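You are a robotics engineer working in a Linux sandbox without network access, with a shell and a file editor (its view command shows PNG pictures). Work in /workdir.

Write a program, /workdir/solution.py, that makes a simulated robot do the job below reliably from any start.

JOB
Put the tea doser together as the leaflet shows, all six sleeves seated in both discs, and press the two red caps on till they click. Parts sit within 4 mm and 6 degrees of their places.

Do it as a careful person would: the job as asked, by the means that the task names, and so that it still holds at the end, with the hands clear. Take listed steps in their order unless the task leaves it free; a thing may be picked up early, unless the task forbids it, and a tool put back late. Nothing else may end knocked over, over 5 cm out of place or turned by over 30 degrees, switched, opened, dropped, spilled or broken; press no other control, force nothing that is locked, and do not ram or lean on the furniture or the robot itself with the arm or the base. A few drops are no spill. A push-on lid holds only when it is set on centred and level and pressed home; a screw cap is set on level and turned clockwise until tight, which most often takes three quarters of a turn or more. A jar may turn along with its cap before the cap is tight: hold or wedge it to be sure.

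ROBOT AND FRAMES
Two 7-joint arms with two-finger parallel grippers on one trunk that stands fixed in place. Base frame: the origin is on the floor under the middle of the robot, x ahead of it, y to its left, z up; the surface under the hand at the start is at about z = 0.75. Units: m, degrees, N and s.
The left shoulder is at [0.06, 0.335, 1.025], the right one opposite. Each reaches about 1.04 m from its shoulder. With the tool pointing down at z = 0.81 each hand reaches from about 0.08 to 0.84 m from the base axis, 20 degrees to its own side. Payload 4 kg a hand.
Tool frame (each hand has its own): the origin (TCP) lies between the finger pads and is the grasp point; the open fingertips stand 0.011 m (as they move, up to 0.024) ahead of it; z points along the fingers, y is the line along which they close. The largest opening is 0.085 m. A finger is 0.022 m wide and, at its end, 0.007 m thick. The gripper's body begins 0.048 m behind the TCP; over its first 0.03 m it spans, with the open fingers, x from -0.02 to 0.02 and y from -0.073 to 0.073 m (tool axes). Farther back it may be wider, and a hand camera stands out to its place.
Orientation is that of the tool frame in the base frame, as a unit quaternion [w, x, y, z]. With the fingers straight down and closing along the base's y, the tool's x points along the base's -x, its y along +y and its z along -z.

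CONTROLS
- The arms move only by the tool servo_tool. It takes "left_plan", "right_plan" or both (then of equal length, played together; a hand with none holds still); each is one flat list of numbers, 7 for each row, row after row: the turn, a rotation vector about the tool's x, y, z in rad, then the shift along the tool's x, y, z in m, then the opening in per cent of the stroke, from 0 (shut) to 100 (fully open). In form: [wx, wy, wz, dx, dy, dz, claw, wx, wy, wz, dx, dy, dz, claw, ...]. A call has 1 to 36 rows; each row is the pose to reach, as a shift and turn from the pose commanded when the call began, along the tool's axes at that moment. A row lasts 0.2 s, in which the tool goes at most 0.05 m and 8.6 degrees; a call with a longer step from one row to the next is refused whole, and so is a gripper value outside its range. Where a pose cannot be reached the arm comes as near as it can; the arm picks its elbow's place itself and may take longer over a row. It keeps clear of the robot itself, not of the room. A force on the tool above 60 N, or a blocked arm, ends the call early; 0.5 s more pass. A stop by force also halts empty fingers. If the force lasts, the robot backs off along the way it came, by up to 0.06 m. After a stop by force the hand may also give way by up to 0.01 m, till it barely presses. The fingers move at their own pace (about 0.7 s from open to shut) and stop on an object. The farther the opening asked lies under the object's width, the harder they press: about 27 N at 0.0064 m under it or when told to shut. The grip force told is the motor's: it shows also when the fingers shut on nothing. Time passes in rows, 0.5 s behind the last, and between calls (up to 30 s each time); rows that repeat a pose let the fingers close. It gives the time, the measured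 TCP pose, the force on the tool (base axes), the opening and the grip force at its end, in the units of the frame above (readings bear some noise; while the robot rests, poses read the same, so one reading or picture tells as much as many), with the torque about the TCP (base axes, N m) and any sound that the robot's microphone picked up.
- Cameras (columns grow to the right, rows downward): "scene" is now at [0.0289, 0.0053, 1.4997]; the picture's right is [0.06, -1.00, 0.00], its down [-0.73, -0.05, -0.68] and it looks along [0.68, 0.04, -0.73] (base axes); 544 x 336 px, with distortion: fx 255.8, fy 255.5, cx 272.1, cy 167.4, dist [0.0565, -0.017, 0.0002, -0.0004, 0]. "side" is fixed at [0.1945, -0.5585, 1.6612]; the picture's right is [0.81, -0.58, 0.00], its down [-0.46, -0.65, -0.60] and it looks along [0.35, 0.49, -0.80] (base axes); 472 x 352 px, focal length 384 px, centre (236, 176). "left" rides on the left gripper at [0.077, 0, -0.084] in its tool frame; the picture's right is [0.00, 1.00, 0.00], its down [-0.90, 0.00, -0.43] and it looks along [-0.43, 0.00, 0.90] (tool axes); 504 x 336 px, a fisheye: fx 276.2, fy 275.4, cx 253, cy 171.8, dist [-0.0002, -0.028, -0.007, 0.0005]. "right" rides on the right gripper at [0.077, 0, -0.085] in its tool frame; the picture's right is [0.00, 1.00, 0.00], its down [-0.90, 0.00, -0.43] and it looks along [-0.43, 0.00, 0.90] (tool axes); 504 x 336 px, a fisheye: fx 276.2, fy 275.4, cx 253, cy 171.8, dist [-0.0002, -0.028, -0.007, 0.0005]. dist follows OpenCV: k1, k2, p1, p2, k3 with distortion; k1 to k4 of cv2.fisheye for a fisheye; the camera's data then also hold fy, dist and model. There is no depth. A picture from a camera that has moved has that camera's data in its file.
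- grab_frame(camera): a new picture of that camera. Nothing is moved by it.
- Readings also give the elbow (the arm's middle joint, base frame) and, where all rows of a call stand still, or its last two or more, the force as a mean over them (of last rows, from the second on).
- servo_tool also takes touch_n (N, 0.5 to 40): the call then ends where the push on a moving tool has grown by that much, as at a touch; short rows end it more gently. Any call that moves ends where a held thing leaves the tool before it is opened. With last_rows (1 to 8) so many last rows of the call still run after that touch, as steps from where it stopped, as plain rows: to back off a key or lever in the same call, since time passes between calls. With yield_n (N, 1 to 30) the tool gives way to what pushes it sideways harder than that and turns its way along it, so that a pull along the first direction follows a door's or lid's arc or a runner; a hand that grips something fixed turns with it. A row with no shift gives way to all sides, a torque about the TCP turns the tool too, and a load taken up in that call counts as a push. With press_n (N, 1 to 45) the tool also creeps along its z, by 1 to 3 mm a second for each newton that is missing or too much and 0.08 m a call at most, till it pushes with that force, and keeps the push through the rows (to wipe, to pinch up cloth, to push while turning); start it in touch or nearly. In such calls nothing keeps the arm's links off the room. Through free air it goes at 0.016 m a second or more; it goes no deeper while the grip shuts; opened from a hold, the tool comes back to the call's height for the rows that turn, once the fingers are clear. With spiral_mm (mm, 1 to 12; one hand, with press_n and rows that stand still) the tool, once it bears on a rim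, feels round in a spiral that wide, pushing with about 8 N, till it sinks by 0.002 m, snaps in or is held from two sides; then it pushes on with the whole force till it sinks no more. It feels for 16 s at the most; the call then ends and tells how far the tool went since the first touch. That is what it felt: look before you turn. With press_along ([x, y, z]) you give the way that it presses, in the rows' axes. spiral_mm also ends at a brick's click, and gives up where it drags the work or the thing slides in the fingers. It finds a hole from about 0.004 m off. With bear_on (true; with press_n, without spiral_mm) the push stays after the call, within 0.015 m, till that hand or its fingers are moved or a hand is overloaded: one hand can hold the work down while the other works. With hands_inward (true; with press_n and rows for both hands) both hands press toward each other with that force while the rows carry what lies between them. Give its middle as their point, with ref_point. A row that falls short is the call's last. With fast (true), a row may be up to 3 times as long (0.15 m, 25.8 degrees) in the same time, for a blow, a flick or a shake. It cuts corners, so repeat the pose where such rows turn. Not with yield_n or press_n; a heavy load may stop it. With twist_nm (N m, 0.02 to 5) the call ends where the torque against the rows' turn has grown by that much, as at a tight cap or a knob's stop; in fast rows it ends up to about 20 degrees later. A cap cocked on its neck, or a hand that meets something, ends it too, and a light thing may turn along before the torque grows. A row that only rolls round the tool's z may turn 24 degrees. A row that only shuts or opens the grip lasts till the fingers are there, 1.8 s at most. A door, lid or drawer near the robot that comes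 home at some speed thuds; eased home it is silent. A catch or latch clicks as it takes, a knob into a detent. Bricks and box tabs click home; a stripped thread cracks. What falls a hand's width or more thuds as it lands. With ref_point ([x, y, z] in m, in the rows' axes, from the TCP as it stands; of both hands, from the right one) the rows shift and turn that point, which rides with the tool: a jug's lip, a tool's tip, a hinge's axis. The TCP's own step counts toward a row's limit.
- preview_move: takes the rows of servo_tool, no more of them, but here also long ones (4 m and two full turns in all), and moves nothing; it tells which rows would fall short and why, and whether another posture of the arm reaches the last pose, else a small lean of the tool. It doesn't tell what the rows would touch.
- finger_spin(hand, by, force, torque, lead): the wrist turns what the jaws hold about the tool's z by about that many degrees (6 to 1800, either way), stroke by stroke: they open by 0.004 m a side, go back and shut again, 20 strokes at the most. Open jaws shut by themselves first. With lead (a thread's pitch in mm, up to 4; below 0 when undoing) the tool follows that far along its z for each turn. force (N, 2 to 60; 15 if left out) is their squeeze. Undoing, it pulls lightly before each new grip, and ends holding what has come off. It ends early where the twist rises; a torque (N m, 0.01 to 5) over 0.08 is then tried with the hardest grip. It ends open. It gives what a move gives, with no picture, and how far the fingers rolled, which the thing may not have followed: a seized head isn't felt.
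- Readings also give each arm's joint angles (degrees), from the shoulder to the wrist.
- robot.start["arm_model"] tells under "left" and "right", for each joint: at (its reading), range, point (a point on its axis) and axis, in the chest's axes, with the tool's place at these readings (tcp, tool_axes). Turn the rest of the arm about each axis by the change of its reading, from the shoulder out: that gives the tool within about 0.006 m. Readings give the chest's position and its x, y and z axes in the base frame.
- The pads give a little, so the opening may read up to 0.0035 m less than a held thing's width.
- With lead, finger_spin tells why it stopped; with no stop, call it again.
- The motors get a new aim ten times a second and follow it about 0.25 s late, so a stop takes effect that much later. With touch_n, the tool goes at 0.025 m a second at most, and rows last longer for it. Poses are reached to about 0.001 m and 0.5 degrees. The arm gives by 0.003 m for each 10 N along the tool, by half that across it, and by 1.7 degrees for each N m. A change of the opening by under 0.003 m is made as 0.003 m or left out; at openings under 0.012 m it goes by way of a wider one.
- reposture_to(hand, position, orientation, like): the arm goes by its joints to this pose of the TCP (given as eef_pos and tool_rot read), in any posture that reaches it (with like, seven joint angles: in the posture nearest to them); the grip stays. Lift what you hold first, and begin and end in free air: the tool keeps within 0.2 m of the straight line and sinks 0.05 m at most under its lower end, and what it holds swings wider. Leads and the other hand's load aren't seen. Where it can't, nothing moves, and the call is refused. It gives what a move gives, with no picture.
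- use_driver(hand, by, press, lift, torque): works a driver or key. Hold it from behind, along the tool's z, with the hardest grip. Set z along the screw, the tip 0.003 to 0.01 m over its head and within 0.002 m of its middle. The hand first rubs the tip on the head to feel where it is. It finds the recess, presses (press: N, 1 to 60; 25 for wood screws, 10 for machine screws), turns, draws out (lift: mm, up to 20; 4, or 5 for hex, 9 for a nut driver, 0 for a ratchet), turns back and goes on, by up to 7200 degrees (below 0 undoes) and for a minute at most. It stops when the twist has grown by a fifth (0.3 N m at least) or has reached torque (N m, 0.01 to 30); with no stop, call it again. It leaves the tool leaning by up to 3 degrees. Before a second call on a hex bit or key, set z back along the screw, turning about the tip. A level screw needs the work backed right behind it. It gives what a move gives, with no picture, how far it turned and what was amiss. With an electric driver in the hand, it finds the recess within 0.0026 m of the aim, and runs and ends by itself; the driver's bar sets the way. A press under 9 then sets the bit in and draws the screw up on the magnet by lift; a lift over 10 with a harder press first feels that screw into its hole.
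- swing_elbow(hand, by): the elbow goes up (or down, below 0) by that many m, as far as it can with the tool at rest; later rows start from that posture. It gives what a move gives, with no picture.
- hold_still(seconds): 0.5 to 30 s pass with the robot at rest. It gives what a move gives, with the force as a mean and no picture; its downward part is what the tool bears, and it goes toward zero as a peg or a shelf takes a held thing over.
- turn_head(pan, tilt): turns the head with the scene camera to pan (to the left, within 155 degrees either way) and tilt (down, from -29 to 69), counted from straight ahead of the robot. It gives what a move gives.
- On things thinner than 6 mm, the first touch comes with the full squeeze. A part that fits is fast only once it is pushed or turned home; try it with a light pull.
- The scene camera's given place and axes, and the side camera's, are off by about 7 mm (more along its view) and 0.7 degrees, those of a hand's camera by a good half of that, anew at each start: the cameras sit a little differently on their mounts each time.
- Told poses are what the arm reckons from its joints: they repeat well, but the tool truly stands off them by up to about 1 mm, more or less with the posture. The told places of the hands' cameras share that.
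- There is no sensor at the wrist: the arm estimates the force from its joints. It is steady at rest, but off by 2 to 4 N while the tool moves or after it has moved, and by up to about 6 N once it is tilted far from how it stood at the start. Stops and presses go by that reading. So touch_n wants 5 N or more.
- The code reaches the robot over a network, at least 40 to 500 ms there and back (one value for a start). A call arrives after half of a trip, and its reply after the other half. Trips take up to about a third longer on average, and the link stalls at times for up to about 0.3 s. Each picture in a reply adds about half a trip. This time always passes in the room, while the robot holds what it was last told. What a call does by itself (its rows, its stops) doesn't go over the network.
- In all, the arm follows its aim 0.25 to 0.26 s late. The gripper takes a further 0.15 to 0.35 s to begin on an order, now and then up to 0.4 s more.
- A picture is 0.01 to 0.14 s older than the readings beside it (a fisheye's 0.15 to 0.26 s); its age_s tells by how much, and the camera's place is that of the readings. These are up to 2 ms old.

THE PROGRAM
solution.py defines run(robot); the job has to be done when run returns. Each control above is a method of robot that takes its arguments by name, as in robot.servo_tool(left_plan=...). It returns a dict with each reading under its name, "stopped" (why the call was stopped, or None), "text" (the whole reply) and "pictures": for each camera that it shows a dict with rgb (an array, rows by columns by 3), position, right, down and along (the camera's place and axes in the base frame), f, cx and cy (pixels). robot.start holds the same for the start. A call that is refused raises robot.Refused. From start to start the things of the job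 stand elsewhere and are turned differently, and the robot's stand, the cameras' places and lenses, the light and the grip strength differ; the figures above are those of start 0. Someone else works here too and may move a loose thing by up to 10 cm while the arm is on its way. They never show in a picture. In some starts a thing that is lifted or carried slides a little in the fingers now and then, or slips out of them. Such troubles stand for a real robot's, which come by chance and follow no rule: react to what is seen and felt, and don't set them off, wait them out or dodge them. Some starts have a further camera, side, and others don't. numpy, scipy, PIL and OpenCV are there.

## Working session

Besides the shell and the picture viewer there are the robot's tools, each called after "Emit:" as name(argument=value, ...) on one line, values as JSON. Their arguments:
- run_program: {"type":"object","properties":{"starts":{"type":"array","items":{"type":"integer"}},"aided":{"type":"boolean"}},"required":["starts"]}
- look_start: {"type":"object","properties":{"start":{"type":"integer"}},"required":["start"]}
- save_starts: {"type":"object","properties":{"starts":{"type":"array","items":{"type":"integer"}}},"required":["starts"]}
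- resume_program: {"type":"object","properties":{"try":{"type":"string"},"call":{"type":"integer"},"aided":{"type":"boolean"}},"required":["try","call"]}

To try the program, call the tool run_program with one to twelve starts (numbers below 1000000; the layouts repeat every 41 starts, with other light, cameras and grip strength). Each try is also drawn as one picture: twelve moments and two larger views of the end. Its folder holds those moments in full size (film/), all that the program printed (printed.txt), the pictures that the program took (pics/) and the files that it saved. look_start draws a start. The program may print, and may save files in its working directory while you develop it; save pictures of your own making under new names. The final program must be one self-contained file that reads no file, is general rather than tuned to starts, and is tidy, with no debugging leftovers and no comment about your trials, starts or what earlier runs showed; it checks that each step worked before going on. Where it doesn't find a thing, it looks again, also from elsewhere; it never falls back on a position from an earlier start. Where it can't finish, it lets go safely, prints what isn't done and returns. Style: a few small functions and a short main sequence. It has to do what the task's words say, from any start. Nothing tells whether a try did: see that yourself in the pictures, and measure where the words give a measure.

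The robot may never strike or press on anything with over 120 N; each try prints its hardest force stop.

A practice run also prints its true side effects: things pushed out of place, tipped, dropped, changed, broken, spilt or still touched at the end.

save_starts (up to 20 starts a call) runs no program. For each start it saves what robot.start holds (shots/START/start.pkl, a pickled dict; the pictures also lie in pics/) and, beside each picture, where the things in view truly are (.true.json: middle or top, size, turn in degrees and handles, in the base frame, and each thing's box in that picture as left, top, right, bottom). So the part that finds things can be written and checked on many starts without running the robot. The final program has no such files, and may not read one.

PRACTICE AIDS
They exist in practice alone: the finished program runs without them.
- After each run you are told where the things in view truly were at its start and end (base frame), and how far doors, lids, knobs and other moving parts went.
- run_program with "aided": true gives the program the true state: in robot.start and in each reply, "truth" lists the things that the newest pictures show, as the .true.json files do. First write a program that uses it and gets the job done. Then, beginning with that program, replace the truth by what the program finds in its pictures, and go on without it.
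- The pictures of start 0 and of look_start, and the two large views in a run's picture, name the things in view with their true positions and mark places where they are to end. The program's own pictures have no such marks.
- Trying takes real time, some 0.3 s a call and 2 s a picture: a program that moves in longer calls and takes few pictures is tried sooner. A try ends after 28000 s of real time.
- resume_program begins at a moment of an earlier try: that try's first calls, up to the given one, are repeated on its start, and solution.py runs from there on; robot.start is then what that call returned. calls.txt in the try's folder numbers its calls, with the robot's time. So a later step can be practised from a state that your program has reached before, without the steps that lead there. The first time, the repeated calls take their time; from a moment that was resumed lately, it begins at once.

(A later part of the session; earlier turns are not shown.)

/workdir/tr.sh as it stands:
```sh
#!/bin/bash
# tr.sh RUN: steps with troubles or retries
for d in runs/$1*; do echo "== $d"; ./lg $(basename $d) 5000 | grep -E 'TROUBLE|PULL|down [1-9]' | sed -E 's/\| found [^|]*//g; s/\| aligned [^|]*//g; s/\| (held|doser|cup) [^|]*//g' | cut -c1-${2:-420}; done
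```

```bash
cd /workdir && awk '/^STEP hopper/{f=1} f' runs/022_start17/log.txt | sed -E 's/ +/ /g; s/\[ /[/g' | cut -c1-200 | head -60; for s in 9 11 13 14 15 18 19 20 23; do ./lg 022_start$s 420 | grep "STEP hopper" | sed -E 's/\| gain [^|]*//g'; done
```

```text
STEP hopper tilt 35 headings 15 32
 servo right 13 {} at [726.9 -182.5 900.8] miss [0.8 0.8 -0.6 0.1 0.1 -0. ] F [-3.2 -0.8 -1.5] open 85.1 t=519.0 
 [pic 274 ]
 TRUTH retaining cap (0.709, 0.058, 0.934) -55.0 0 [0.926, 0.943]
 servo right 3 {} at [726.5 -182.6 885.5] miss [-0.1 0.4 -0.9 0.2 0.1 -0. ] F [-2.2 -2.2 -0.6] open 85.1 t=520.3 
 servo right 9 {'touch_n': 10} at [726.8 -182.7 845.3] miss [0. 0.4 -0.3 0.1 0.1 -0. ] F [-2.2 -2.2 0.9] open 85.1 t=522.6 
 servo right 4 {} at [726.8 -182.5 845.7] miss [0.3 0.3 -0.6 0.1 0.1 -0. ] F [-2.1 -2. 0.9] open 78.8 t=524.4 
 [pic 278 ]
 TRUTH hopper (0.728, -0.182, 0.803) -88.0 0 [0.754, 0.852]
 servo right 18 {} at [636.4 54.3 1066.1] miss [0.3 -0.3 1. -0.2 0.1 -0. ] F [-1.1 -1.8 -1.6] open 78.8 t=528.7 
 [pic 280 ]
 TRUTH hopper (0.637, 0.055, 1.023) -71.0 0 [0.974, 1.072]
 TRUTH hopper lid (0.732, -0.291, 0.768) -88.0 0 [0.754, 0.782]
 gain 0.65 0.04 [-0.2 0.1 0.2 0. 0.1 -0. ]
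 held [-0.1 0.1 0. 0. 0.1 -0. ]
 servo right 5 {} at [710.6 99.4 1036.1] miss [0.1 0.1 0.8 0. 0. -0.2] F [-0.7 -1.2 -0.5] open 78.8 t=530.4 
 [pic 282 ]
 TRUTH hopper (0.711, 0.1, 0.994) -71.0 0 [0.945, 1.043]
 gain 0.61 -0.03 [-1.1 0.1 0.5 0.1 0.6 0. ]
 held [-0. -0.2 0. -0.1 0. 0. ]
 servo right 3 {} at [710.4 99.4 1036.4] miss [0.2 0. 0.4 -0.3 -0. 0.2] F [-0.6 -1.5 -0.2] open 78.8 t=531.9 
 servo right 3 {'touch_n': 10} at [710.6 99.9 1023. ] miss [0.2 -0.3 0.9 -0.2 -0. 0.1] F [-1. -1.8 -1.4] open 78.8 t=533.0 
 [pic 285 ]
 TRUTH hopper (0.711, 0.101, 0.981) -71.0 0 [0.932, 1.03]
 gain 0.63 0.05 [0.7 -0.6 0.4 -0.4 -0.5 0. ]
 held [0.1 -0.2 0. -0.1 -0. -0. ]
 servo right 3 {} at [709.9 100.9 1021. ] miss [0.4 -0.2 -0.1 -0. 0.1 0.2] F [-1.1 -1.5 -1.7] open 78.8 t=534.4 
 servo right 23 {'touch_n': 10} at [710.3 101. 1016.5] miss [30.4 -0.3 -41.9 0.1 0.5 0.1] F [-2.3 -1.7 0.5] open 78.8 TOUCH t=536.5 ["stopped in row 8 (right hand): the force on the tool changed by as
 down 0 [1.4 0.7 31.9 0.3 -0.5 -0.1]
 servo right 3 {} at [710. 100.6 1024.5] miss [-0.4 0.2 -0.3 -0.1 -0.7 -0.1] F [-1.4 -1.8 -2. ] open 78.8 t=537.6 
 [pic 289 ]
 TRUTH hopper (0.71, 0.101, 0.982) -69.0 1 [0.932, 1.031]
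 gain 0.61 0.02 [3.2 -0.1 0.7 -0.1 -2.2 -0. ]
 held [-0.2 -0. 0. -0. 0.1 0. ]
 servo right 3 {} at [708.4 99.6 1019. ] miss [-0.6 0.4 0.1 0.1 -0.1 -0.1] F [-0.6 -1.6 -1.3] open 78.8 t=539.0 
 servo right 22 {'touch_n': 10} at [708.8 100. 1016.2] miss [30.1 -0.1 -42. -0.1 -0.1 0. ] F [-0.3 -1. 0.1] open 78.8 TOUCH t=540.9 ["stopped in row 7 (right hand): the force on the tool changed by as
 down 1 [0. -0.3 31.6 -0.1 0.1 -0. ]
 servo right 3 {} at [708.9 100.6 1018.6] miss [-0.9 -0.5 0.1 -0.1 -0.1 0. ] F [0. -0.9 0. ] open 78.8 t=542.0 
 servo right 22 {'touch_n': 10} at [709.4 100.4 1015.8] miss [29.5 -0.2 -42. 0.1 -0.1 0. ] F [-1.3 -0.9 1.2] open 78.8 TOUCH t=544.1 ["stopped in row 7 (right hand): the force on the tool changed by a
 down 2 [0.7 0. 31.2 0. 0.1 -0. ]
 servo right 3 {} at [708.2 101.5 1018.3] miss [-0.7 -0.4 0.1 0.1 -0.1 0. ] F [-1.4 -0.9 0. ] open 78.8 t=545.2 
 servo right 22 {'touch_n': 10} at [709.1 101.7 1015.7] miss [30. -0.3 -41.5 0. -0.1 0. ] F [-1.4 -0.5 1.6] open 78.8 TOUCH t=547.2 ["stopped in row 7 (right hand): the force on the tool changed by as
 down 3 [0.8 1.4 31.1 0. 0.1 -0. ]
 servo right 3 {} at [707.2 100.5 1018.6] miss [-0.5 0.2 -0.3 0.1 -0.1 0. ] F [-0.2 -0.2 0.6] open 78.8 t=548.3 
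 servo right 22 {'touch_n': 10} at [707.6 101.4 1015.9] miss [30. -0.7 -41.6 -0.1 0.5 -0.1] F [-1.9 -0.5 1.3] open 78.4 TOUCH t=550.3 ["stopped in row 7 (right hand): the force on the tool changed by 
 down 4 [0.2 1.5 31.3 0. -0.5 -0. ]
 servo right 3 {} at [706.8 99.1 1018.2] miss [-1.1 0.2 0.1 -0. -0.6 -0.1] F [-1.3 -1.6 0.1] open 78.4 t=551.4 
 servo right 22 {'touch_n': 10} at [707.3 99.7 1015.9] miss [29.8 -0.3 -41.9 -0.1 -0.1 -0.2] F [-2.1 -1.9 2.2] open 78.4 TOUCH t=553.3 ["stopped in row 7 (right hand): the force on the tool changed by
 down 5 [-1.7 -0.4 31.3 -0.2 0.2 0.2]
 servo right 3 {} at [708.3 98.4 1018.5] miss [-0.4 0.4 0.2 -0.2 -0.3 -0.2] F [-1.8 -2. 1. ] open 78.4 t=554.5 
 servo right 22 {'touch_n': 10} at [708.5 98.8 1015.5] miss [29.6 -0.1 -41.5 -0.1 0. -0.1] F [-0.8 -1.4 2.3] open 78.4 TOUCH t=556.5 ["stopped in row 7 (right hand): the force on the tool changed by a
 down 6 [-0.5 -1.6 30.9 -0.2 0. 0. ]
 servo right 3 {} at [709.3 98.8 1018. ] miss [-0.7 0.3 0.1 -0.2 -0.1 -0.1] F [-0.2 -1.2 0.9] open 78.4 t=557.7 
 servo right 22 {'touch_n': 10} at [710. 98.8 1015.2] miss [29.5 0.4 -41.2 0.2 0.1 0.2] F [0.7 -1.5 0.7] open 78.4 TOUCH t=559.8 ["stopped in row 8 (right hand): the force on the tool changed by as mu
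 down 7 [0.9 -1.3 30.6 0.3 -0. -0. ]
 servo right 3 {} at [709.6 98.6 1022.3] miss [-0.9 -0. 0.5 -0.2 -0.3 -0. ] F [-0.9 -1.7 -0.7] open 78.4 t=561.0 
 [pic 305 ]
 TRUTH hopper (0.705, 0.096, 0.982) -68.0 10 [0.925, 1.038]
 gain 0.44 0.09 [3.8 0.8 2. 0.6 -2.8 0. ]
 held [-0.5 0.6 0. -0. 0. 0. ]
STEP hopper tilt 30 headings 25 41 | held [-0.4 -0.2 -0. 0.1 -0.1 -0. ] | held [1.8 1.8 -6.1 1.6 -2.2 -0. ] | held [-0. -0. -0. -0. 0. -0.] | down 0 [1.1 -0.4 31.2 -0.3 -0.4 -0.1] | held [-0. -0. 0. -0. 0. -0.] | down 1 [-0.3 0.1 30.
STEP hopper tilt 25 headings 15 39 | held [-0.3 0. 0.1 -0. 0.2 0. ] | held [-0.2 -0. 0.1 0. 0.1 0. ] | held [0. 0. 0. -0. -0. -0.] | down 0 [0.8 0.6 0.2 -0. -0.3 -0.2] | SEATED hopper 0.78 [0.3 0.1 0. 0. 0. 0. ] |
STEP hopper tilt 25 headings 5 29 | held [-0.3 -0.3 0.1 -0.2 0.2 -0. ] | held [0. -0.1 0. -0.1 -0. 0. ] | held [-0.1 -0.2 0. -0.1 0.1 0. ] | down 0 [0.8 0.2 0.4 -0. -0.2 -0.1] | SEATED hopper 0.79 [-0.5 0.4 -0.4 0. 0. -0. ] |
STEP hopper tilt 35 headings 5 23 | held [-0.1 -0. -0. 0. 0. 0. ] | held [0. 0.1 0. 0. -0. 0. ] | held [-0. -0.1 0. -0. -0. -0. ] | down 0 [0.7 0.1 0.2 -0. -0.2 -0. ] | SEATED hopper 0.78 [-0.6 -0.4 -0.5 -0. -0. 0. ] |
STEP hopper tilt 25 headings 5 23 | held [-0.7 -0.2 0.1 -0.1 0. -0. ] | held [0.1 0. 0.1 -0.1 -0.1 0. ] | held [-0. -0.2 0.1 -0.1 0. 0. ] | down 0 [0.7 0.2 0.2 -0. -0.3 0.1] | SEATED hopper 0.8 [-0.1 -0.8 0.7 0. -0. 0. ] |
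STEP hopper tilt 30 headings 20 31 | held [0.2 0. -0. 0. -0.1 -0. ] | held [0.1 0.1 -0. 0. -0.1 0. ] | held [-0. 0.1 -0. 0. 0. 0. ] | down 0 [0.9 -0.2 0. 0. -0.3 -0.1] | SEATED hopper 0.79 [-0.3 -0.1 -0.7 -0. 0. -0. ] |
STEP hopper tilt 25 headings 5 32 | held [-0.4 0.2 0.1 0.1 0.2 -0. ] | held [-0. 0.2 0.1 0.1 0. -0. ] | held [-0.2 0.1 0. 0.1 0.1 -0. ] | down 0 [0.4 -0.4 0.4 -0.1 0.1 0. ] | SEATED hopper 0.75 [-0.3 0.4 0.3 -0. -0. -0. ] |
STEP hopper tilt 35 headings 20 31 | held [-0.1 0.3 0. 0.2 0.1 -0. ] | held [-0. -0.2 -0. -0.1 0. 0. ] | held [-0.1 -0.1 0. -0.1 0. -0. ] | down 0 [0.5 0.9 0.3 0.1 0.1 -0. ] | SEATED hopper 0.8 [0.3 -0.3 -0.2 -0. 0. -0. ] |
```

Emit:
run_program(starts=[9,17,2,7,24,25,26,27], aided=true)

```text
start 9: the program ran to its end; ended at 579 s after 314 calls; force stops 0; side effects: none; picture: runs/025_start9/film.png
truly, at the start (base frame, m): doser stand middle [0.689, -0.021, 0.844], turned -2.0 degrees; cup disc middle [0.681, 0.182, 0.769], turned -72.0 degrees; cover disc middle [0.673, 0.336, 0.768], turned -72.0 degrees; dosing sleeve middle [0.567, 0.376, 0.774], turned -87.0 degrees; dosing sleeve middle [0.569, 0.327, 0.774], turned -87.0 degrees; dosing sleeve middle [0.572, 0.278, 0.774], turned -87.0 degrees; dosing sleeve middle [0.574, 0.229, 0.774], turned -87.0 degrees; dosing sleeve middle [0.577, 0.18, 0.774], turned -87.0 degrees; dosing sleeve middle [0.579, 0.132, 0.774], turned -87.0 degrees; spacer middle [0.609, -0.384, 0.777], turned -90.0 degrees; hopper bridge middle [0.609, -0.291, 0.77], turned -90.0 degrees; hopper middle [0.719, -0.268, 0.803], turned -90.0 degrees; hopper lid middle [0.719, -0.378, 0.768], turned -90.0 degrees; catch beaker middle [0.719, -0.476, 0.778], turned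 -90.0 degrees; retaining cap middle [0.609, -0.434, 0.762], turned -90.0 degrees; retaining cap middle [0.609, -0.484, 0.762], turned -90.0 degrees
truly, at the end (base frame, m): doser stand middle [0.671, -0.023, 0.844], turned -2.0 degrees; cup disc middle [0.656, -0.023, 0.859], turned -63.0 degrees; cover disc middle [0.655, -0.022, 0.896], turned -122.0 degrees; dosing sleeve middle [0.697, -0.025, 0.868], turned -104.0 degrees; dosing sleeve middle [0.675, -0.06, 0.868], turned -149.0 degrees; dosing sleeve middle [0.679, 0.013, 0.868], turned -159.0 degrees; dosing sleeve middle [0.633, -0.059, 0.868], turned -105.0 degrees; dosing sleeve middle [0.636, 0.014, 0.868], turned -70.0 degrees; dosing sleeve middle [0.613, -0.021, 0.868], turned -50.0 degrees; spacer middle [0.571, -0.019, 0.894], turned -61.0 degrees; hopper bridge middle [0.614, -0.02, 0.921], turned 178.0 degrees; hopper middle [0.614, -0.02, 0.942], turned -67.0 degrees; hopper lid middle [0.613, -0.021, 0.998], turned -57.0 degrees; catch beaker middle [0.757, -0.026, 0.786], turned -81.0 degrees; retaining cap middle [0.571, -0.02, 0.934], turned -34.0 degrees; retaining cap middle [0.655, -0.022, 0.934], turned -42.0 degrees
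The tea doser is put together.

start 17: the program ran to its end; ended at 625 s after 330 calls; force stops 0; side effects: none; picture: runs/025_start17/film.png
truly, at the start (base frame, m): doser stand middle [0.708, 0.042, 0.844], turned -93.0 degrees; cup disc middle [0.712, 0.282, 0.769], turned -76.0 degrees; cover disc middle [0.716, 0.436, 0.768], turned -76.0 degrees; dosing sleeve middle [0.613, 0.484, 0.774], turned -91.0 degrees; dosing sleeve middle [0.612, 0.435, 0.774], turned -91.0 degrees; dosing sleeve middle [0.611, 0.386, 0.774], turned -91.0 degrees; dosing sleeve middle [0.609, 0.337, 0.774], turned -91.0 degrees; dosing sleeve middle [0.608, 0.288, 0.774], turned -91.0 degrees; dosing sleeve middle [0.607, 0.239, 0.774], turned -91.0 degrees; spacer middle [0.622, -0.302, 0.777], turned -88.0 degrees; hopper bridge middle [0.618, -0.209, 0.77], turned -88.0 degrees; hopper middle [0.727, -0.182, 0.803], turned -88.0 degrees; hopper lid middle [0.732, -0.292, 0.768], turned -88.0 degrees; catch beaker middle [0.736, -0.389, 0.778], turned -88.0 degrees; retaining cap middle [0.624, -0.352, 0.762], turned -88.0 degrees; retaining cap middle [0.626, -0.402, 0.762], turned -88.0 degrees
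truly, at the end (base frame, m): doser stand middle [0.708, 0.042, 0.844], turned -93.0 degrees; cup disc middle [0.709, 0.058, 0.859], turned -89.0 degrees; cover disc middle [0.709, 0.058, 0.896], turned -87.0 degrees; dosing sleeve middle [0.71, 0.016, 0.868], turned -119.0 degrees; dosing sleeve middle [0.673, 0.036, 0.868], turned -85.0 degrees; dosing sleeve middle [0.746, 0.039, 0.868], turned -118.0 degrees; dosing sleeve middle [0.672, 0.078, 0.868], turned -102.0 degrees; dosing sleeve middle [0.744, 0.08, 0.868], turned -177.0 degrees; dosing sleeve middle [0.708, 0.1, 0.868], turned -165.0 degrees; spacer middle [0.713, 0.142, 0.894], turned -26.0 degrees; hopper bridge middle [0.71, 0.1, 0.921], turned -93.0 degrees; hopper middle [0.71, 0.101, 0.942], turned -70.0 degrees; hopper lid middle [0.71, 0.1, 0.998], turned -61.0 degrees; catch beaker middle [0.703, -0.042, 0.786], turned -10.0 degrees; retaining cap middle [0.713, 0.142, 0.934], turned -31.0 degrees; retaining cap middle [0.709, 0.058, 0.934], turned -50.0 degrees
Trouble: the sleeve meets nothing to stand on
Trouble: the sleeve meets nothing to stand on
The tea doser is put together.

start 2: the program ran to its end; ended at 725 s after 376 calls; force stops 0; side effects: none; picture: runs/025_start2/film.png
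truly, at the start (base frame, m): doser stand middle [0.774, 0.057, 0.844], turned -4.0 degrees; cup disc middle [0.713, 0.242, 0.769], turned -73.0 degrees; cover disc middle [0.707, 0.396, 0.768], turned -73.0 degrees; dosing sleeve middle [0.601, 0.437, 0.774], turned -88.0 degrees; dosing sleeve middle [0.603, 0.388, 0.774], turned -88.0 degrees; dosing sleeve middle [0.605, 0.339, 0.774], turned -88.0 degrees; dosing sleeve middle [0.607, 0.29, 0.774], turned -88.0 degrees; dosing sleeve middle [0.609, 0.241, 0.774], turned -88.0 degrees; dosing sleeve middle [0.61, 0.193, 0.774], turned -88.0 degrees; spacer middle [0.644, -0.319, 0.777], turned -98.0 degrees; hopper bridge middle [0.657, -0.227, 0.77], turned -98.0 degrees; hopper middle [0.77, -0.221, 0.803], turned -98.0 degrees; hopper lid middle [0.754, -0.329, 0.768], turned -98.0 degrees; catch beaker middle [0.739, -0.426, 0.778], turned -98.0 degrees; retaining cap middle [0.637, -0.369, 0.762], turned -98.0 degrees; retaining cap middle [0.629, -0.418, 0.762], turned -98.0 degrees
truly, at the end (base frame, m): doser stand middle [0.672, -0.024, 0.844], turned 10.0 degrees; cup disc middle [0.657, -0.027, 0.859], turned -109.0 degrees; cover disc middle [0.657, -0.027, 0.896], turned -110.0 degrees; dosing sleeve middle [0.699, -0.019, 0.868], turned -101.0 degrees; dosing sleeve middle [0.685, -0.059, 0.868], turned -138.0 degrees; dosing sleeve middle [0.67, 0.012, 0.868], turned 178.0 degrees; dosing sleeve middle [0.643, -0.067, 0.868], turned -92.0 degrees; dosing sleeve middle [0.629, 0.004, 0.868], turned 178.0 degrees; dosing sleeve middle [0.616, -0.036, 0.868], turned -38.0 degrees; spacer middle [0.573, -0.041, 0.894], turned -71.0 degrees; hopper bridge middle [0.615, -0.034, 0.921], turned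 -170.0 degrees; hopper middle [0.615, -0.035, 0.942], turned -78.0 degrees; hopper lid middle [0.614, -0.035, 0.998], turned -68.0 degrees; catch beaker middle [0.756, -0.009, 0.786], turned -76.0 degrees; retaining cap middle [0.574, -0.042, 0.934], turned -69.0 degrees; retaining cap middle [0.656, -0.027, 0.934], turned -56.0 degrees
Trouble: the right arm was held up: stopped in row 5 (right hand): the held thing left the tool; the commanded pose is now the measured one
The tea doser is put together.

start 7: the program ran to its end; ended at 635 s after 311 calls; force stops 0; side effects: none; picture: runs/025_start7/film.png
truly, at the start (base frame, m): doser stand middle [0.688, -0.011, 0.844], turned -173.0 degrees; cup disc middle [0.714, 0.208, 0.769], turned -73.0 degrees; cover disc middle [0.708, 0.362, 0.768], turned -73.0 degrees; dosing sleeve middle [0.602, 0.403, 0.774], turned -88.0 degrees; dosing sleeve middle [0.604, 0.354, 0.774], turned -88.0 degrees; dosing sleeve middle [0.606, 0.305, 0.774], turned -88.0 degrees; dosing sleeve middle [0.608, 0.256, 0.774], turned -88.0 degrees; dosing sleeve middle [0.61, 0.208, 0.774], turned -88.0 degrees; dosing sleeve middle [0.612, 0.159, 0.774], turned -88.0 degrees; spacer middle [0.63, -0.307, 0.777], turned -98.0 degrees; hopper bridge middle [0.643, -0.214, 0.77], turned -98.0 degrees; hopper middle [0.755, -0.206, 0.803], turned -98.0 degrees; hopper lid middle [0.74, -0.315, 0.768], turned -98.0 degrees; catch beaker middle [0.727, -0.412, 0.778], turned -98.0 degrees; retaining cap middle [0.624, -0.356, 0.762], turned -98.0 degrees; retaining cap middle [0.617, -0.406, 0.762], turned -98.0 degrees
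truly, at the end (base frame, m): doser stand middle [0.688, -0.011, 0.844], turned -173.0 degrees; cup disc middle [0.704, -0.009, 0.859], turned -112.0 degrees; cover disc middle [0.704, -0.009, 0.896], turned -111.0 degrees; dosing sleeve middle [0.662, -0.015, 0.868], turned -112.0 degrees; dosing sleeve middle [0.678, 0.025, 0.868], turned -99.0 degrees; dosing sleeve middle [0.688, -0.048, 0.868], turned -100.0 degrees; dosing sleeve middle [0.719, 0.029, 0.868], turned -156.0 degrees; dosing sleeve middle [0.73, -0.043, 0.868], turned -80.0 degrees; dosing sleeve middle [0.746, -0.003, 0.868], turned 174.0 degrees; spacer middle [0.787, 0.002, 0.894], turned -65.0 degrees; hopper bridge middle [0.746, -0.003, 0.921], turned -172.0 degrees; hopper middle [0.746, -0.003, 0.942], turned -80.0 degrees; hopper lid middle [0.745, -0.003, 0.998], turned -72.0 degrees; catch beaker middle [0.605, -0.022, 0.786], turned -80.0 degrees; retaining cap middle [0.788, 0.002, 0.934], turned -80.0 degrees; retaining cap middle [0.704, -0.009, 0.934], turned -75.0 degrees
Trouble: the sleeve is not where it was
The tea doser is put together.

start 24: the program ran to its end; ended at 594 s after 299 calls; force stops 0; side effects: none; picture: runs/025_start24/film.png
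truly, at the start (base frame, m): doser stand middle [0.652, 0.017, 0.844], turned 4.0 degrees; cup disc middle [0.624, 0.204, 0.769], turned -75.0 degrees; cover disc middle [0.625, 0.358, 0.768], turned -75.0 degrees; dosing sleeve middle [0.521, 0.404, 0.774], turned -90.0 degrees; dosing sleeve middle [0.521, 0.355, 0.774], turned -90.0 degrees; dosing sleeve middle [0.52, 0.306, 0.774], turned -90.0 degrees; dosing sleeve middle [0.52, 0.257, 0.774], turned -90.0 degrees; dosing sleeve middle [0.52, 0.208, 0.774], turned -90.0 degrees; dosing sleeve middle [0.519, 0.159, 0.774], turned -90.0 degrees; spacer middle [0.549, -0.249, 0.777], turned -94.0 degrees; hopper bridge middle [0.556, -0.156, 0.77], turned -94.0 degrees; hopper middle [0.668, -0.141, 0.803], turned -94.0 degrees; hopper lid middle [0.66, -0.251, 0.768], turned -94.0 degrees; catch beaker middle [0.652, -0.349, 0.778], turned -94.0 degrees; retaining cap middle [0.546, -0.299, 0.762], turned -94.0 degrees; retaining cap middle [0.542, -0.348, 0.762], turned -94.0 degrees
truly, at the end (base frame, m): doser stand middle [0.652, 0.017, 0.844], turned 4.0 degrees; cup disc middle [0.636, 0.015, 0.859], turned -57.0 degrees; cover disc middle [0.635, 0.015, 0.896], turned -117.0 degrees; dosing sleeve middle [0.678, 0.018, 0.868], turned -110.0 degrees; dosing sleeve middle [0.659, -0.02, 0.868], turned -150.0 degrees; dosing sleeve middle [0.655, 0.053, 0.868], turned -88.0 degrees; dosing sleeve middle [0.617, -0.023, 0.868], turned -45.0 degrees; dosing sleeve middle [0.613, 0.051, 0.868], turned -66.0 degrees; dosing sleeve middle [0.594, 0.012, 0.868], turned -47.0 degrees; spacer middle [0.552, 0.011, 0.894], turned -78.0 degrees; hopper bridge middle [0.594, 0.013, 0.921], turned -176.0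 degrees; hopper middle [0.593, 0.012, 0.942], turned -81.0 degrees; hopper lid middle [0.593, 0.012, 0.998], turned -71.0 degrees; catch beaker middle [0.737, 0.022, 0.786], turned -91.0 degrees; retaining cap middle [0.552, 0.011, 0.934], turned -81.0 degrees; retaining cap middle [0.636, 0.016, 0.934], turned -91.0 degrees
The tea doser is put together.

start 25: the program ran to its end; ended at 761 s after 368 calls; force stops 0; side effects: none; picture: runs/025_start25/film.png
truly, at the start (base frame, m): doser stand middle [0.699, 0.069, 0.844], turned -12.0 degrees; cup disc middle [0.722, 0.262, 0.769], turned -73.0 degrees; cover disc middle [0.716, 0.416, 0.768], turned -73.0 degrees; dosing sleeve middle [0.611, 0.457, 0.774], turned -88.0 degrees; dosing sleeve middle [0.612, 0.408, 0.774], turned -88.0 degrees; dosing sleeve middle [0.614, 0.359, 0.774], turned -88.0 degrees; dosing sleeve middle [0.616, 0.31, 0.774], turned -88.0 degrees; dosing sleeve middle [0.618, 0.261, 0.774], turned -88.0 degrees; dosing sleeve middle [0.62, 0.212, 0.774], turned -88.0 degrees; spacer middle [0.637, -0.293, 0.777], turned -87.0 degrees; hopper bridge middle [0.632, -0.2, 0.77], turned -87.0 degrees; hopper middle [0.74, -0.171, 0.803], turned -87.0 degrees; hopper lid middle [0.747, -0.28, 0.768], turned -87.0 degrees; catch beaker middle [0.753, -0.378, 0.778], turned -87.0 degrees; retaining cap middle [0.64, -0.343, 0.762], turned -87.0 degrees; retaining cap middle [0.643, -0.393, 0.762], turned -87.0 degrees
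truly, at the end (base frame, m): doser stand middle [0.678, -0.005, 0.844], turned -30.0 degrees; cup disc middle [0.665, 0.003, 0.859], turned -92.0 degrees; cover disc middle [0.664, 0.003, 0.896], turned -90.0 degrees; dosing sleeve middle [0.701, -0.019, 0.868], turned -125.0 degrees; dosing sleeve middle [0.663, -0.04, 0.868], turned -86.0 degrees; dosing sleeve middle [0.701, 0.023, 0.868], turned -81.0 degrees; dosing sleeve middle [0.628, -0.018, 0.868], turned -104.0 degrees; dosing sleeve middle [0.666, 0.045, 0.868], turned -155.0 degrees; dosing sleeve middle [0.629, 0.025, 0.868], turned -74.0 degrees; spacer middle [0.591, 0.045, 0.894], turned -57.0 degrees; hopper bridge middle [0.628, 0.024, 0.921], turned 150.0 degrees; hopper middle [0.627, 0.024, 0.942], turned -67.0 degrees; hopper lid middle [0.627, 0.024, 0.998], turned -57.0 degrees; catch beaker middle [0.752, -0.049, 0.786], turned -100.0 degrees; retaining cap middle [0.592, 0.045, 0.934], turned -47.0 degrees; retaining cap middle [0.664, 0.003, 0.934], turned -57.0 degrees
Trouble: the cover disc is not where it was
The tea doser is put together.

start 26: the program ran to its end; ended at 865 s after 387 calls; force stops 0; side effects: none; picture: runs/025_start26/film.png
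truly, at the start (base frame, m): doser stand middle [0.736, 0.05, 0.844], turned -89.0 degrees; cup disc middle [0.704, 0.281, 0.769], turned -75.0 degrees; cover disc middle [0.704, 0.435, 0.768], turned -75.0 degrees; dosing sleeve middle [0.599, 0.48, 0.774], turned -90.0 degrees; dosing sleeve middle [0.6, 0.431, 0.774], turned -90.0 degrees; dosing sleeve middle [0.6, 0.382, 0.774], turned -90.0 degrees; dosing sleeve middle [0.6, 0.333, 0.774], turned -90.0 degrees; dosing sleeve middle [0.6, 0.284, 0.774], turned -90.0 degrees; dosing sleeve middle [0.601, 0.235, 0.774], turned -90.0 degrees; spacer middle [0.625, -0.279, 0.777], turned -90.0 degrees; hopper bridge middle [0.625, -0.186, 0.77], turned -90.0 degrees; hopper middle [0.735, -0.163, 0.803], turned -90.0 degrees; hopper lid middle [0.735, -0.273, 0.768], turned -90.0 degrees; catch beaker middle [0.735, -0.371, 0.778], turned -90.0 degrees; retaining cap middle [0.625, -0.329, 0.762], turned -90.0 degrees; retaining cap middle [0.625, -0.379, 0.762], turned -90.0 degrees
truly, at the end (base frame, m): doser stand middle [0.663, 0.049, 0.844], turned -83.0 degrees; cup disc middle [0.661, 0.065, 0.859], turned -83.0 degrees; cover disc middle [0.661, 0.065, 0.896], turned -83.0 degrees; dosing sleeve middle [0.666, 0.022, 0.868], turned -163.0 degrees; dosing sleeve middle [0.627, 0.039, 0.868], turned -89.0 degrees; dosing sleeve middle [0.7, 0.048, 0.868], turned -130.0 degrees; dosing sleeve middle [0.622, 0.081, 0.868], turned -90.0 degrees; dosing sleeve middle [0.694, 0.091, 0.868], turned -174.0 degrees; dosing sleeve middle [0.655, 0.107, 0.868], turned -173.0 degrees; spacer middle [0.651, 0.148, 0.894], turned -59.0 degrees; hopper bridge middle [0.656, 0.107, 0.921], turned -83.0 degrees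; hopper middle [0.656, 0.107, 0.942], turned -68.0 degrees; hopper lid middle [0.656, 0.107, 0.998], turned -59.0 degrees; catch beaker middle [0.672, -0.036, 0.786], turned -16.0 degrees; retaining cap middle [0.652, 0.148, 0.934], turned -53.0 degrees; retaining cap middle [0.661, 0.065, 0.934], turned -53.0 degrees
The tea doser is put together.

start 27: the program ran to its end; ended at 651 s after 318 calls; force stops 0; side effects: none; picture: runs/025_start27/film.png
truly, at the start (base frame, m): doser stand middle [0.712, -0.056, 0.844], turned -92.0 degrees; cup disc middle [0.728, 0.194, 0.769], turned -72.0 degrees; cover disc middle [0.721, 0.347, 0.768], turned -72.0 degrees; dosing sleeve middle [0.615, 0.388, 0.774], turned -87.0 degrees; dosing sleeve middle [0.617, 0.339, 0.774], turned -87.0 degrees; dosing sleeve middle [0.62, 0.29, 0.774], turned -87.0 degrees; dosing sleeve middle [0.622, 0.241, 0.774], turned -87.0 degrees; dosing sleeve middle [0.624, 0.192, 0.774], turned -87.0 degrees; dosing sleeve middle [0.626, 0.143, 0.774], turned -87.0 degrees; spacer middle [0.617, -0.405, 0.777], turned -87.0 degrees; hopper bridge middle [0.612, -0.313, 0.77], turned -87.0 degrees; hopper middle [0.72, -0.284, 0.803], turned -87.0 degrees; hopper lid middle [0.726, -0.394, 0.768], turned -87.0 degrees; catch beaker middle [0.731, -0.492, 0.778], turned -87.0 degrees; retaining cap middle [0.619, -0.455, 0.762], turned -87.0 degrees; retaining cap middle [0.622, -0.505, 0.762], turned -87.0 degrees
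truly, at the end (base frame, m): doser stand middle [0.672, -0.032, 0.844], turned -80.0 degrees; cup disc middle [0.669, -0.016, 0.859], turned -80.0 degrees; cover disc middle [0.669, -0.016, 0.896], turned -80.0 degrees; dosing sleeve middle [0.677, -0.058, 0.868], turned -42.0 degrees; dosing sleeve middle [0.637, -0.043, 0.868], turned -87.0 degrees; dosing sleeve middle [0.709, -0.031, 0.868], turned -124.0 degrees; dosing sleeve middle [0.629, -0.002, 0.868], turned -84.0 degrees; dosing sleeve middle [0.7, 0.011, 0.868], turned -163.0 degrees; dosing sleeve middle [0.662, 0.025, 0.868], turned -122.0 degrees; spacer middle [0.656, 0.066, 0.894], turned -52.0 degrees; hopper bridge middle [0.662, 0.025, 0.921], turned -81.0 degrees; hopper middle [0.663, 0.024, 0.942], turned -62.0 degrees; hopper lid middle [0.663, 0.024, 0.998], turned -52.0 degrees; catch beaker middle [0.686, -0.115, 0.786], turned 10.0 degrees; retaining cap middle [0.655, 0.066, 0.934], turned -44.0 degrees; retaining cap middle [0.669, -0.017, 0.934], turned -62.0 degrees
The tea doser is put together.
```

```bash
cd /workdir && ./tr.sh 025 600 | sed -E 's/\| (firm|SLID) [^|]*//g' | cut -c1-330; ./lg 025_start17 900 | grep -A3 "STEP cover" | head -3
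```

```text
== runs/025_start17
TROUBLE the sleeve meets nothing to stand on |
TROUBLE the sleeve meets nothing to stand on |
== runs/025_start2
runs/025_start2/log.txt: mount [77.716, -5.626, -80.953, -20.154, -20.202, 88.241] fingers [-1.52 -1.2 0.09] [0.01 0.01 0.02] |runs/025_start2/log.txt: found [('stan', 759, 59, -4), ('lid', 753, -328, 0), ('hopp', 770, -220, 0), ('beak', 741, -426, 0), ('brid', 659, -226, 82), ('cap', 630, -418, 0), ('cap', 638, -368, 0), ('spac
== runs/025_start24
STEP cover disc tilt 25 headings -1 -41 | down 0 [1.1 1.1 3.3 0.1 -0.3 0.1] | down 1 [0.1 -0.7 -2.8 -0.2 -0. -0.3] | SEATED cover disc 0.88 [0.2 -1.5 -1.1 -0. -0.1 0. ] |
== runs/025_start25
PULL [-30 -80 0] blocked 7 0 | tilt 30 heading 33 | pulled [-12.4 -40. 0. ] -10.9 |
PULL [-10 -40 0] blocked 7 0 | tilt 25 heading 32 | pulled [1.8 -26.3 0. ] -7.6 |
PULL [-10 -10 0] blocked 12 2 | tilt 25 heading 24 | pulled [-8.9 -4.3 0. ] 0.6 |
TROUBLE the cover disc is not where it was |
STEP spacer tilt 30 headings 5 35 | down 0 [-0.4 0.1 64.3 -0. -0. -0.1] | down 1 [-0.3 0.2 64.8 0.1 0.2 0.1] | down 2 [1.6 0.3 66. -0.1 -0.2 0.4] | down 3 [0.2 0.1 64.4 -0. -0.1 -0.3] | down 4 [-0.8 0. 0.4 0. -0. 0.1] | SEATED spacer 0.9 [-0.9 -0.5 -0.2 -0. -0. -0. ] |
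STEP cap tilt 25 headings -5 25 | down 0 [0.6 -0.2 9.3 -0.1 -0.2 -0.2] | down 1 [-0.3 0.3 -0.5 0.1 0.1 0. ] | SEATED cap 0.88 [-0.2 0. -0.1 -0. -0. -0. ] |
== runs/025_start26
PULL [-30 10 0] blocked 0 0 | tilt 35 heading 31 | pulled [-16.2 6.7 0. ] 5.5 |
PULL [-20 0 0] blocked 0 0 | tilt 30 heading 32 | pulled [48.7 3.3 0. ] 4.9 |
PULL [-80 0 0] blocked 0 0 | tilt 40 heading 32 | pulled [-12.6 2.5 0. ] 4.4 |
PULL [-80 -20 0] blocked 0 0 | tilt 35 heading 31 | pulled [-10.2 1.2 0. ] 3.7 |
PULL [-90 -10 0] blocked 0 0 | tilt 35 heading 30 | pulled [0.6 -0.6 0. ] -0.1 |
PULL [-90 -10 0] blocked 0 0 | tilt 25 heading -20 | pulled [-42.9 -1.6 0. ] 1.2 |
PULL [-50 -10 0] blocked 3 0 | tilt 25 heading -24 | pulled [-41.9 -13. 0. ] -14.1 |
== runs/025_start27
PULL [-50 30 0] blocked 0 0 | tilt 25 heading 28 | pulled [-31.8 22.5 0. ] 7.9 |
PULL [-20 0 0] blocked 0 0 | tilt 25 heading 26 | pulled [-10.4 1.1 0. ] 4.2 |
== runs/025_start7
TROUBLE the sleeve is not where it was |
== runs/025_start9
PULL [-20 0 0] blocked 0 0 | tilt 25 heading 28 | pulled [-17.4 -2.4 0. ] -0.0 |
STEP beaker tilt 15 headings -10 -2 | down 0 [-0.5 -0.2 3.5 -0.1 0.1 0. ] | down 1 [0.5 0. 0. -0.1 0. 0. ] | SEATED beaker 0.94 [0.4 0.8 -0.2 0. 0. 0. ] | mount [72.185, 0.338, -83.142, -20.261, -19.758, 88.272] fingers [0.08 -1.42 0.43] [0.01 0.03 0.03] |
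STEP cap tilt 20 headings -10 43 | down 0 [1.5 -0.7 8.2 -0.1 -0.1 -0.2] | down 1 [-0.4 0.4 1.4 0. -0.1 0.2] | SEATED cap 0.95 [-1. -0.7 0.1 0. 0. 0. ] | press 15 [-2.8 -2.9 14. ] [0.8 0.3 -12.7] False | press 22 [-2.5 -3. 21.2] [0.2 -0.1 -13.6] True |
STEP cover disc tilt 30 headings -1 -13 | firm 1.1 [0.1 0. -0. 0.2 0.1 0.1] | held [0.1 0. -0. 0.2 0.1 0.1] | firm 1.06 [0. -0.1 -0. 0. 0.1 -0.1] | held [0. -0.1 -0. 0. 0.1 -0.1] | down 0 [0.2 -0.5 0. 0.2 -0.2 0.1] | SEATED cover disc 0.79 [0.3 0.4 0.5 0. -0. 6. ] |
STEP spacer tilt 35 headings -15 42 | firm 0.88 [-0.1 -0.1 -0. 0. -0. 0. ] | held [-0.1 -0.1 -0. 0. -0. 0. ] | firm 1.1 [0.2 0. -0. -0. -0. -0. ] | held [0.2 0. -0. -0. -0. -0. ] | down 0 [0.8 -0.2 -0.6 -0.2 -0.3 -0. ] | SEATED spacer 1.0 [-0.1 0.3 -0.2 0. 0. 0. ] |
STEP bridge tilt 40 headings 93 88 | firm 0.88 [-0.4 -0.3 -0.1 -0. 0.1 0.1] | held [-0.4 -0.3 -0.1 -0. 0.1 0.1] | firm 0.78 [0. 0. -0. 0. 0. -0.] | held [0. 0. -0. 0. 0. -0.] | down 0 [0.1 -0.7 -0. 0. -0.3 -0. ] | SEATED bridge 0.89 [-0.4 0.5 -0.8 0. -0. -0.6] |
```

View /workdir/runs/025_start17/film.png

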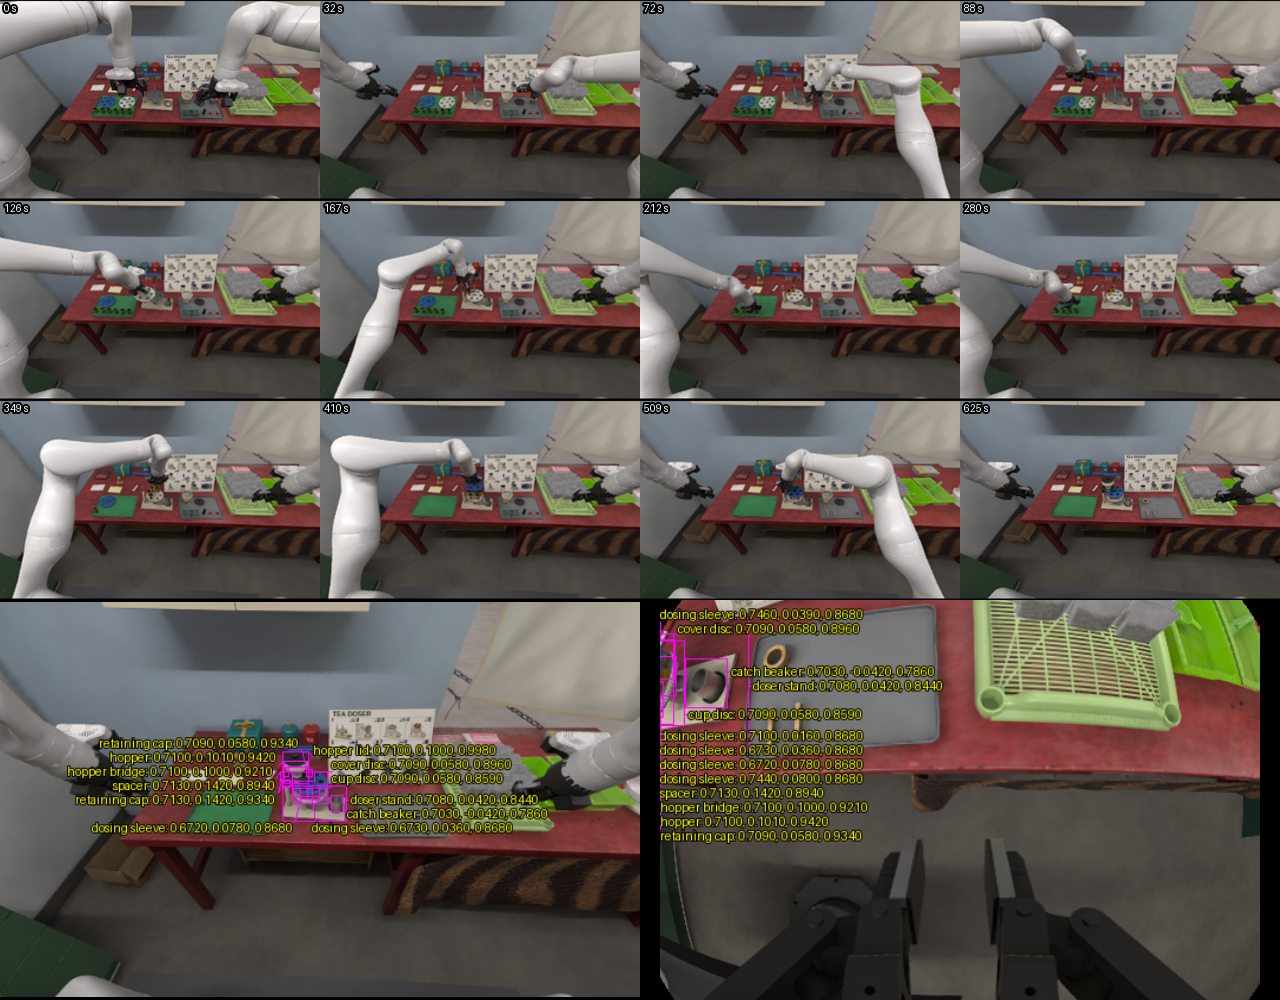

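```bash
cd /workdir && cat > seg <<'EOF'
#!/bin/bash
# seg RUNDIR PATTERN N [nth]: N lines of the raw log from the nth match
awk -v p="$2" -v k="${4:-1}" '$0~p{c++} c>=k' runs/$1/log.txt | sed -E 's/ +/ /g; s/\[ /[/g; s/\["stopped.*//; s/\{\} //' | cut -c1-${W:-170} | head -$3
EOF
chmod +x seg; ./seg 025_start17 "^STEP cover" 42; echo; grep -n -B14 -m1 "meets nothing" runs/025_start17/log.txt | sed -E 's/ +/ /g' | cut -c1-170
```

```text
STEP cover disc tilt 30 headings -1 -13
 servo left 21 at [711.1 435.3 847.1] miss [-0.5 0.5 1.4 -0.2 0.2 -0.2] F [-1.3 -2.2 -1.8] open 37.7 t=397.1 
 [pic 204 ]
 servo left 3 at [710.6 436.2 833.7] miss [0.2 -0.1 -0.1 0.1 -0.3 0.2] F [-4.8 -2.4 -3.5] open 37.7 t=398.4 
 servo left 9 {'touch_n': 10} at [710. 435.9 793.6] miss [-0.4 0.2 -0.3 0.1 -0.4 0.1] F [-1.5 -2.4 -3.1] open 37.7 t=400.8 
 servo left 4 at [710.9 436.2 793.4] miss [0.3 -0.1 0.3 0.1 -0.4 0.1] F [-2.6 -1.5 -3.5] open 25.2 t=402.9 
 [pic 208 ]
 servo left 20 at [581.9 87.4 1000.3] miss [-0.9 0.7 0.3 0. 0.1 0.1] F [-1.7 0. -2.3] open 25.2 t=407.6 
 [pic 210 ]
 TRUTH cover disc (0.587, 0.087, 0.975) -89.0 0 [0.961, 0.989]
 firm 1.1 [0.1 0. -0. 0.2 0.1 0.1]
 held [0.1 0. -0. 0.2 0.1 0.1]
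 servo left 6 at [703.6 59.7 983.7] miss [-0.6 -0.2 0.4 -0. -0.1 0.3] F [-0.2 0.9 -3.1] open 25.2 t=410.0 
 [pic 212 ]
 TRUTH cover disc (0.709, 0.059, 0.958) -90.0 0 [0.944, 0.973]
 firm 1.06 [0. -0.1 -0. 0. 0.1 -0.1]
 held [0. -0.1 -0. 0. 0.1 -0.1]
 servo left 3 at [703.7 59.2 978.9] miss [-0.2 0.3 0.4 0.2 -0.1 -0.1] F [-0.2 1.4 -1.9] open 25.2 t=411.6 
 servo left 32 {'touch_n': 10} at [704.1 59. 921.4] miss [10.4 0.2 -17.3 0.2 0. 0.1] F [-3.1 0.4 -2.5] open 24.8 TOUCH t=418.0 
 down 0 [0.2 -0.5 0. 0.2 -0.2 0.1]
 servo left 3 at [703.5 59.7 921.5] miss [-0.9 -0.1 -0. -0.3 -0.1 0.2] F [-3. -0.5 -3.3] open 24.4 t=419.2 
 servo left 4 at [703.4 59.7 921.4] miss [-0.8 -0. 0. -0.1 -0. -0.1] F [-2.3 -1.1 -3.1] open 31.8 t=420.9 
 servo left 4 at [703.7 60. 985.2] miss [-0.2 -0.4 -0.6 -0.1 -0. -0.1] F [-1.7 -0.4 -2.1] open 31.8 t=422.3 
 [pic 218 ]
 TRUTH cup disc (0.709, 0.058, 0.859) -89.0 0 [0.844, 0.874]
 TRUTH cover disc (0.709, 0.058, 0.896) -87.0 0 [0.882, 0.91]
 TRUTH dosing sleeve (0.71, 0.016, 0.868) -119.0 0 [0.848, 0.888]
 TRUTH dosing sleeve (0.673, 0.036, 0.868) -85.0 0 [0.848, 0.888]
 TRUTH dosing sleeve (0.746, 0.038, 0.868) -118.0 0 [0.848, 0.888]
 TRUTH dosing sleeve (0.672, 0.078, 0.868) -102.0 0 [0.848, 0.888]
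 TRUTH dosing sleeve (0.744, 0.08, 0.868) -177.0 0 [0.848, 0.888]
 TRUTH dosing sleeve (0.708, 0.1, 0.868) -165.0 0 [0.848, 0.888]
 SEATED cover disc 0.79 [0.3 0.4 0.5 0. -0. 6. ]
 servo left 18 at [469.6 460.2 1068.7] miss [-0.9 -0.2 1. -0.1 -0. -0.1] F [-0.6 0.2 -1.6] open 31.8 t=426.5 
STEP spacer tilt 35 headings -15 42
 servo right 14 at [616.3 -299. 859.8] miss [-0. -0.5 0.5 0. -0. -0.1] F [-2.8 -0.7 0.3] open 31.8 t=433.8 
 [pic 222 ]
 servo right 3 at [615.8 -299.7 845.2] miss [-0.2 -0. -0.1 0. -0. -0.1] F [-3.2 -0.9 -0.2] open 31.8 t=435.1 
 servo right 9 {'touch_n': 10} at [616. -299.5 805.4] miss [0.1 -0.3 -0.2 0. -0. -0. ] F [-3.8 -0.2 -0.3] open 31.8 t=437.4 
 servo right 4 at [616. -299.5 805.4] miss [0.1 -0.3 -0.2 0. -0. -0. ] F [-3.8 -0.3 -0.3] open 18.5 t=439.2 
 [pic 226 ]
 TRUTH spacer (0.623, -0.301, 0.777) -84.0 0 [0.754, 0.8]

161- held [-0. -0.1 0. 0.1 0. -0. ]
162- servo left 4 {} at [669.4 81.2 995. ] miss [ 0.8 -0.6 0.6 -0.1 0.1 -0.1] F [-0.5 0.4 -2.5] open 25.5 t=219.6 
163- [pic 106 ]
164- TRUTH dosing sleeve (0.673, 0.081, 0.965) -98.0 0 [0.945, 0.985]
165- firm 1.05 [-0.3 0.1 -0. -0. 0.1 -0. ]
166- held [-0.3 0.1 -0. -0. 0.1 -0. ]
167- servo left 3 {} at [669.8 79.9 994.8] miss [-0. 0.1 0.5 0.1 -0. -0.2] F [-1. 0.2 -2.5] open 25.5 t=221.1 
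168- servo left 18 {'touch_n': 10} at [669.9 79.6 909.8] miss [ 0.1 0.4 0.4 -0. -0. -0.2] F [-1. 0.4 -1.4] open 25.5 t=225.2 
169- [pic 109 ]
170- TRUTH dosing sleeve (0.674, 0.08, 0.879) -99.0 0 [0.859, 0.899]
171- firm 1.06 [ 0. 0.1 0. 0. 0. -0. ]
172- held [ 0. 0.1 0. 0. 0. -0. ]
173- servo left 3 {} at [669.6 80.5 907.4] miss [ 0. -0.2 -0.1 0.1 -0. 0. ] F [-1.5 -1.8 -1.7] open 25.5 t=226.8 
174- servo left 12 {'touch_n': 10} at [671.7 80.5 885.8] miss [ 4.5 -0.2 -6.3 -0.2 0.7 -0.4] F [-2.1 0.7 4.9] open 25.5 t=229.8 
175:TROUBLE the sleeve meets nothing to stand on
```

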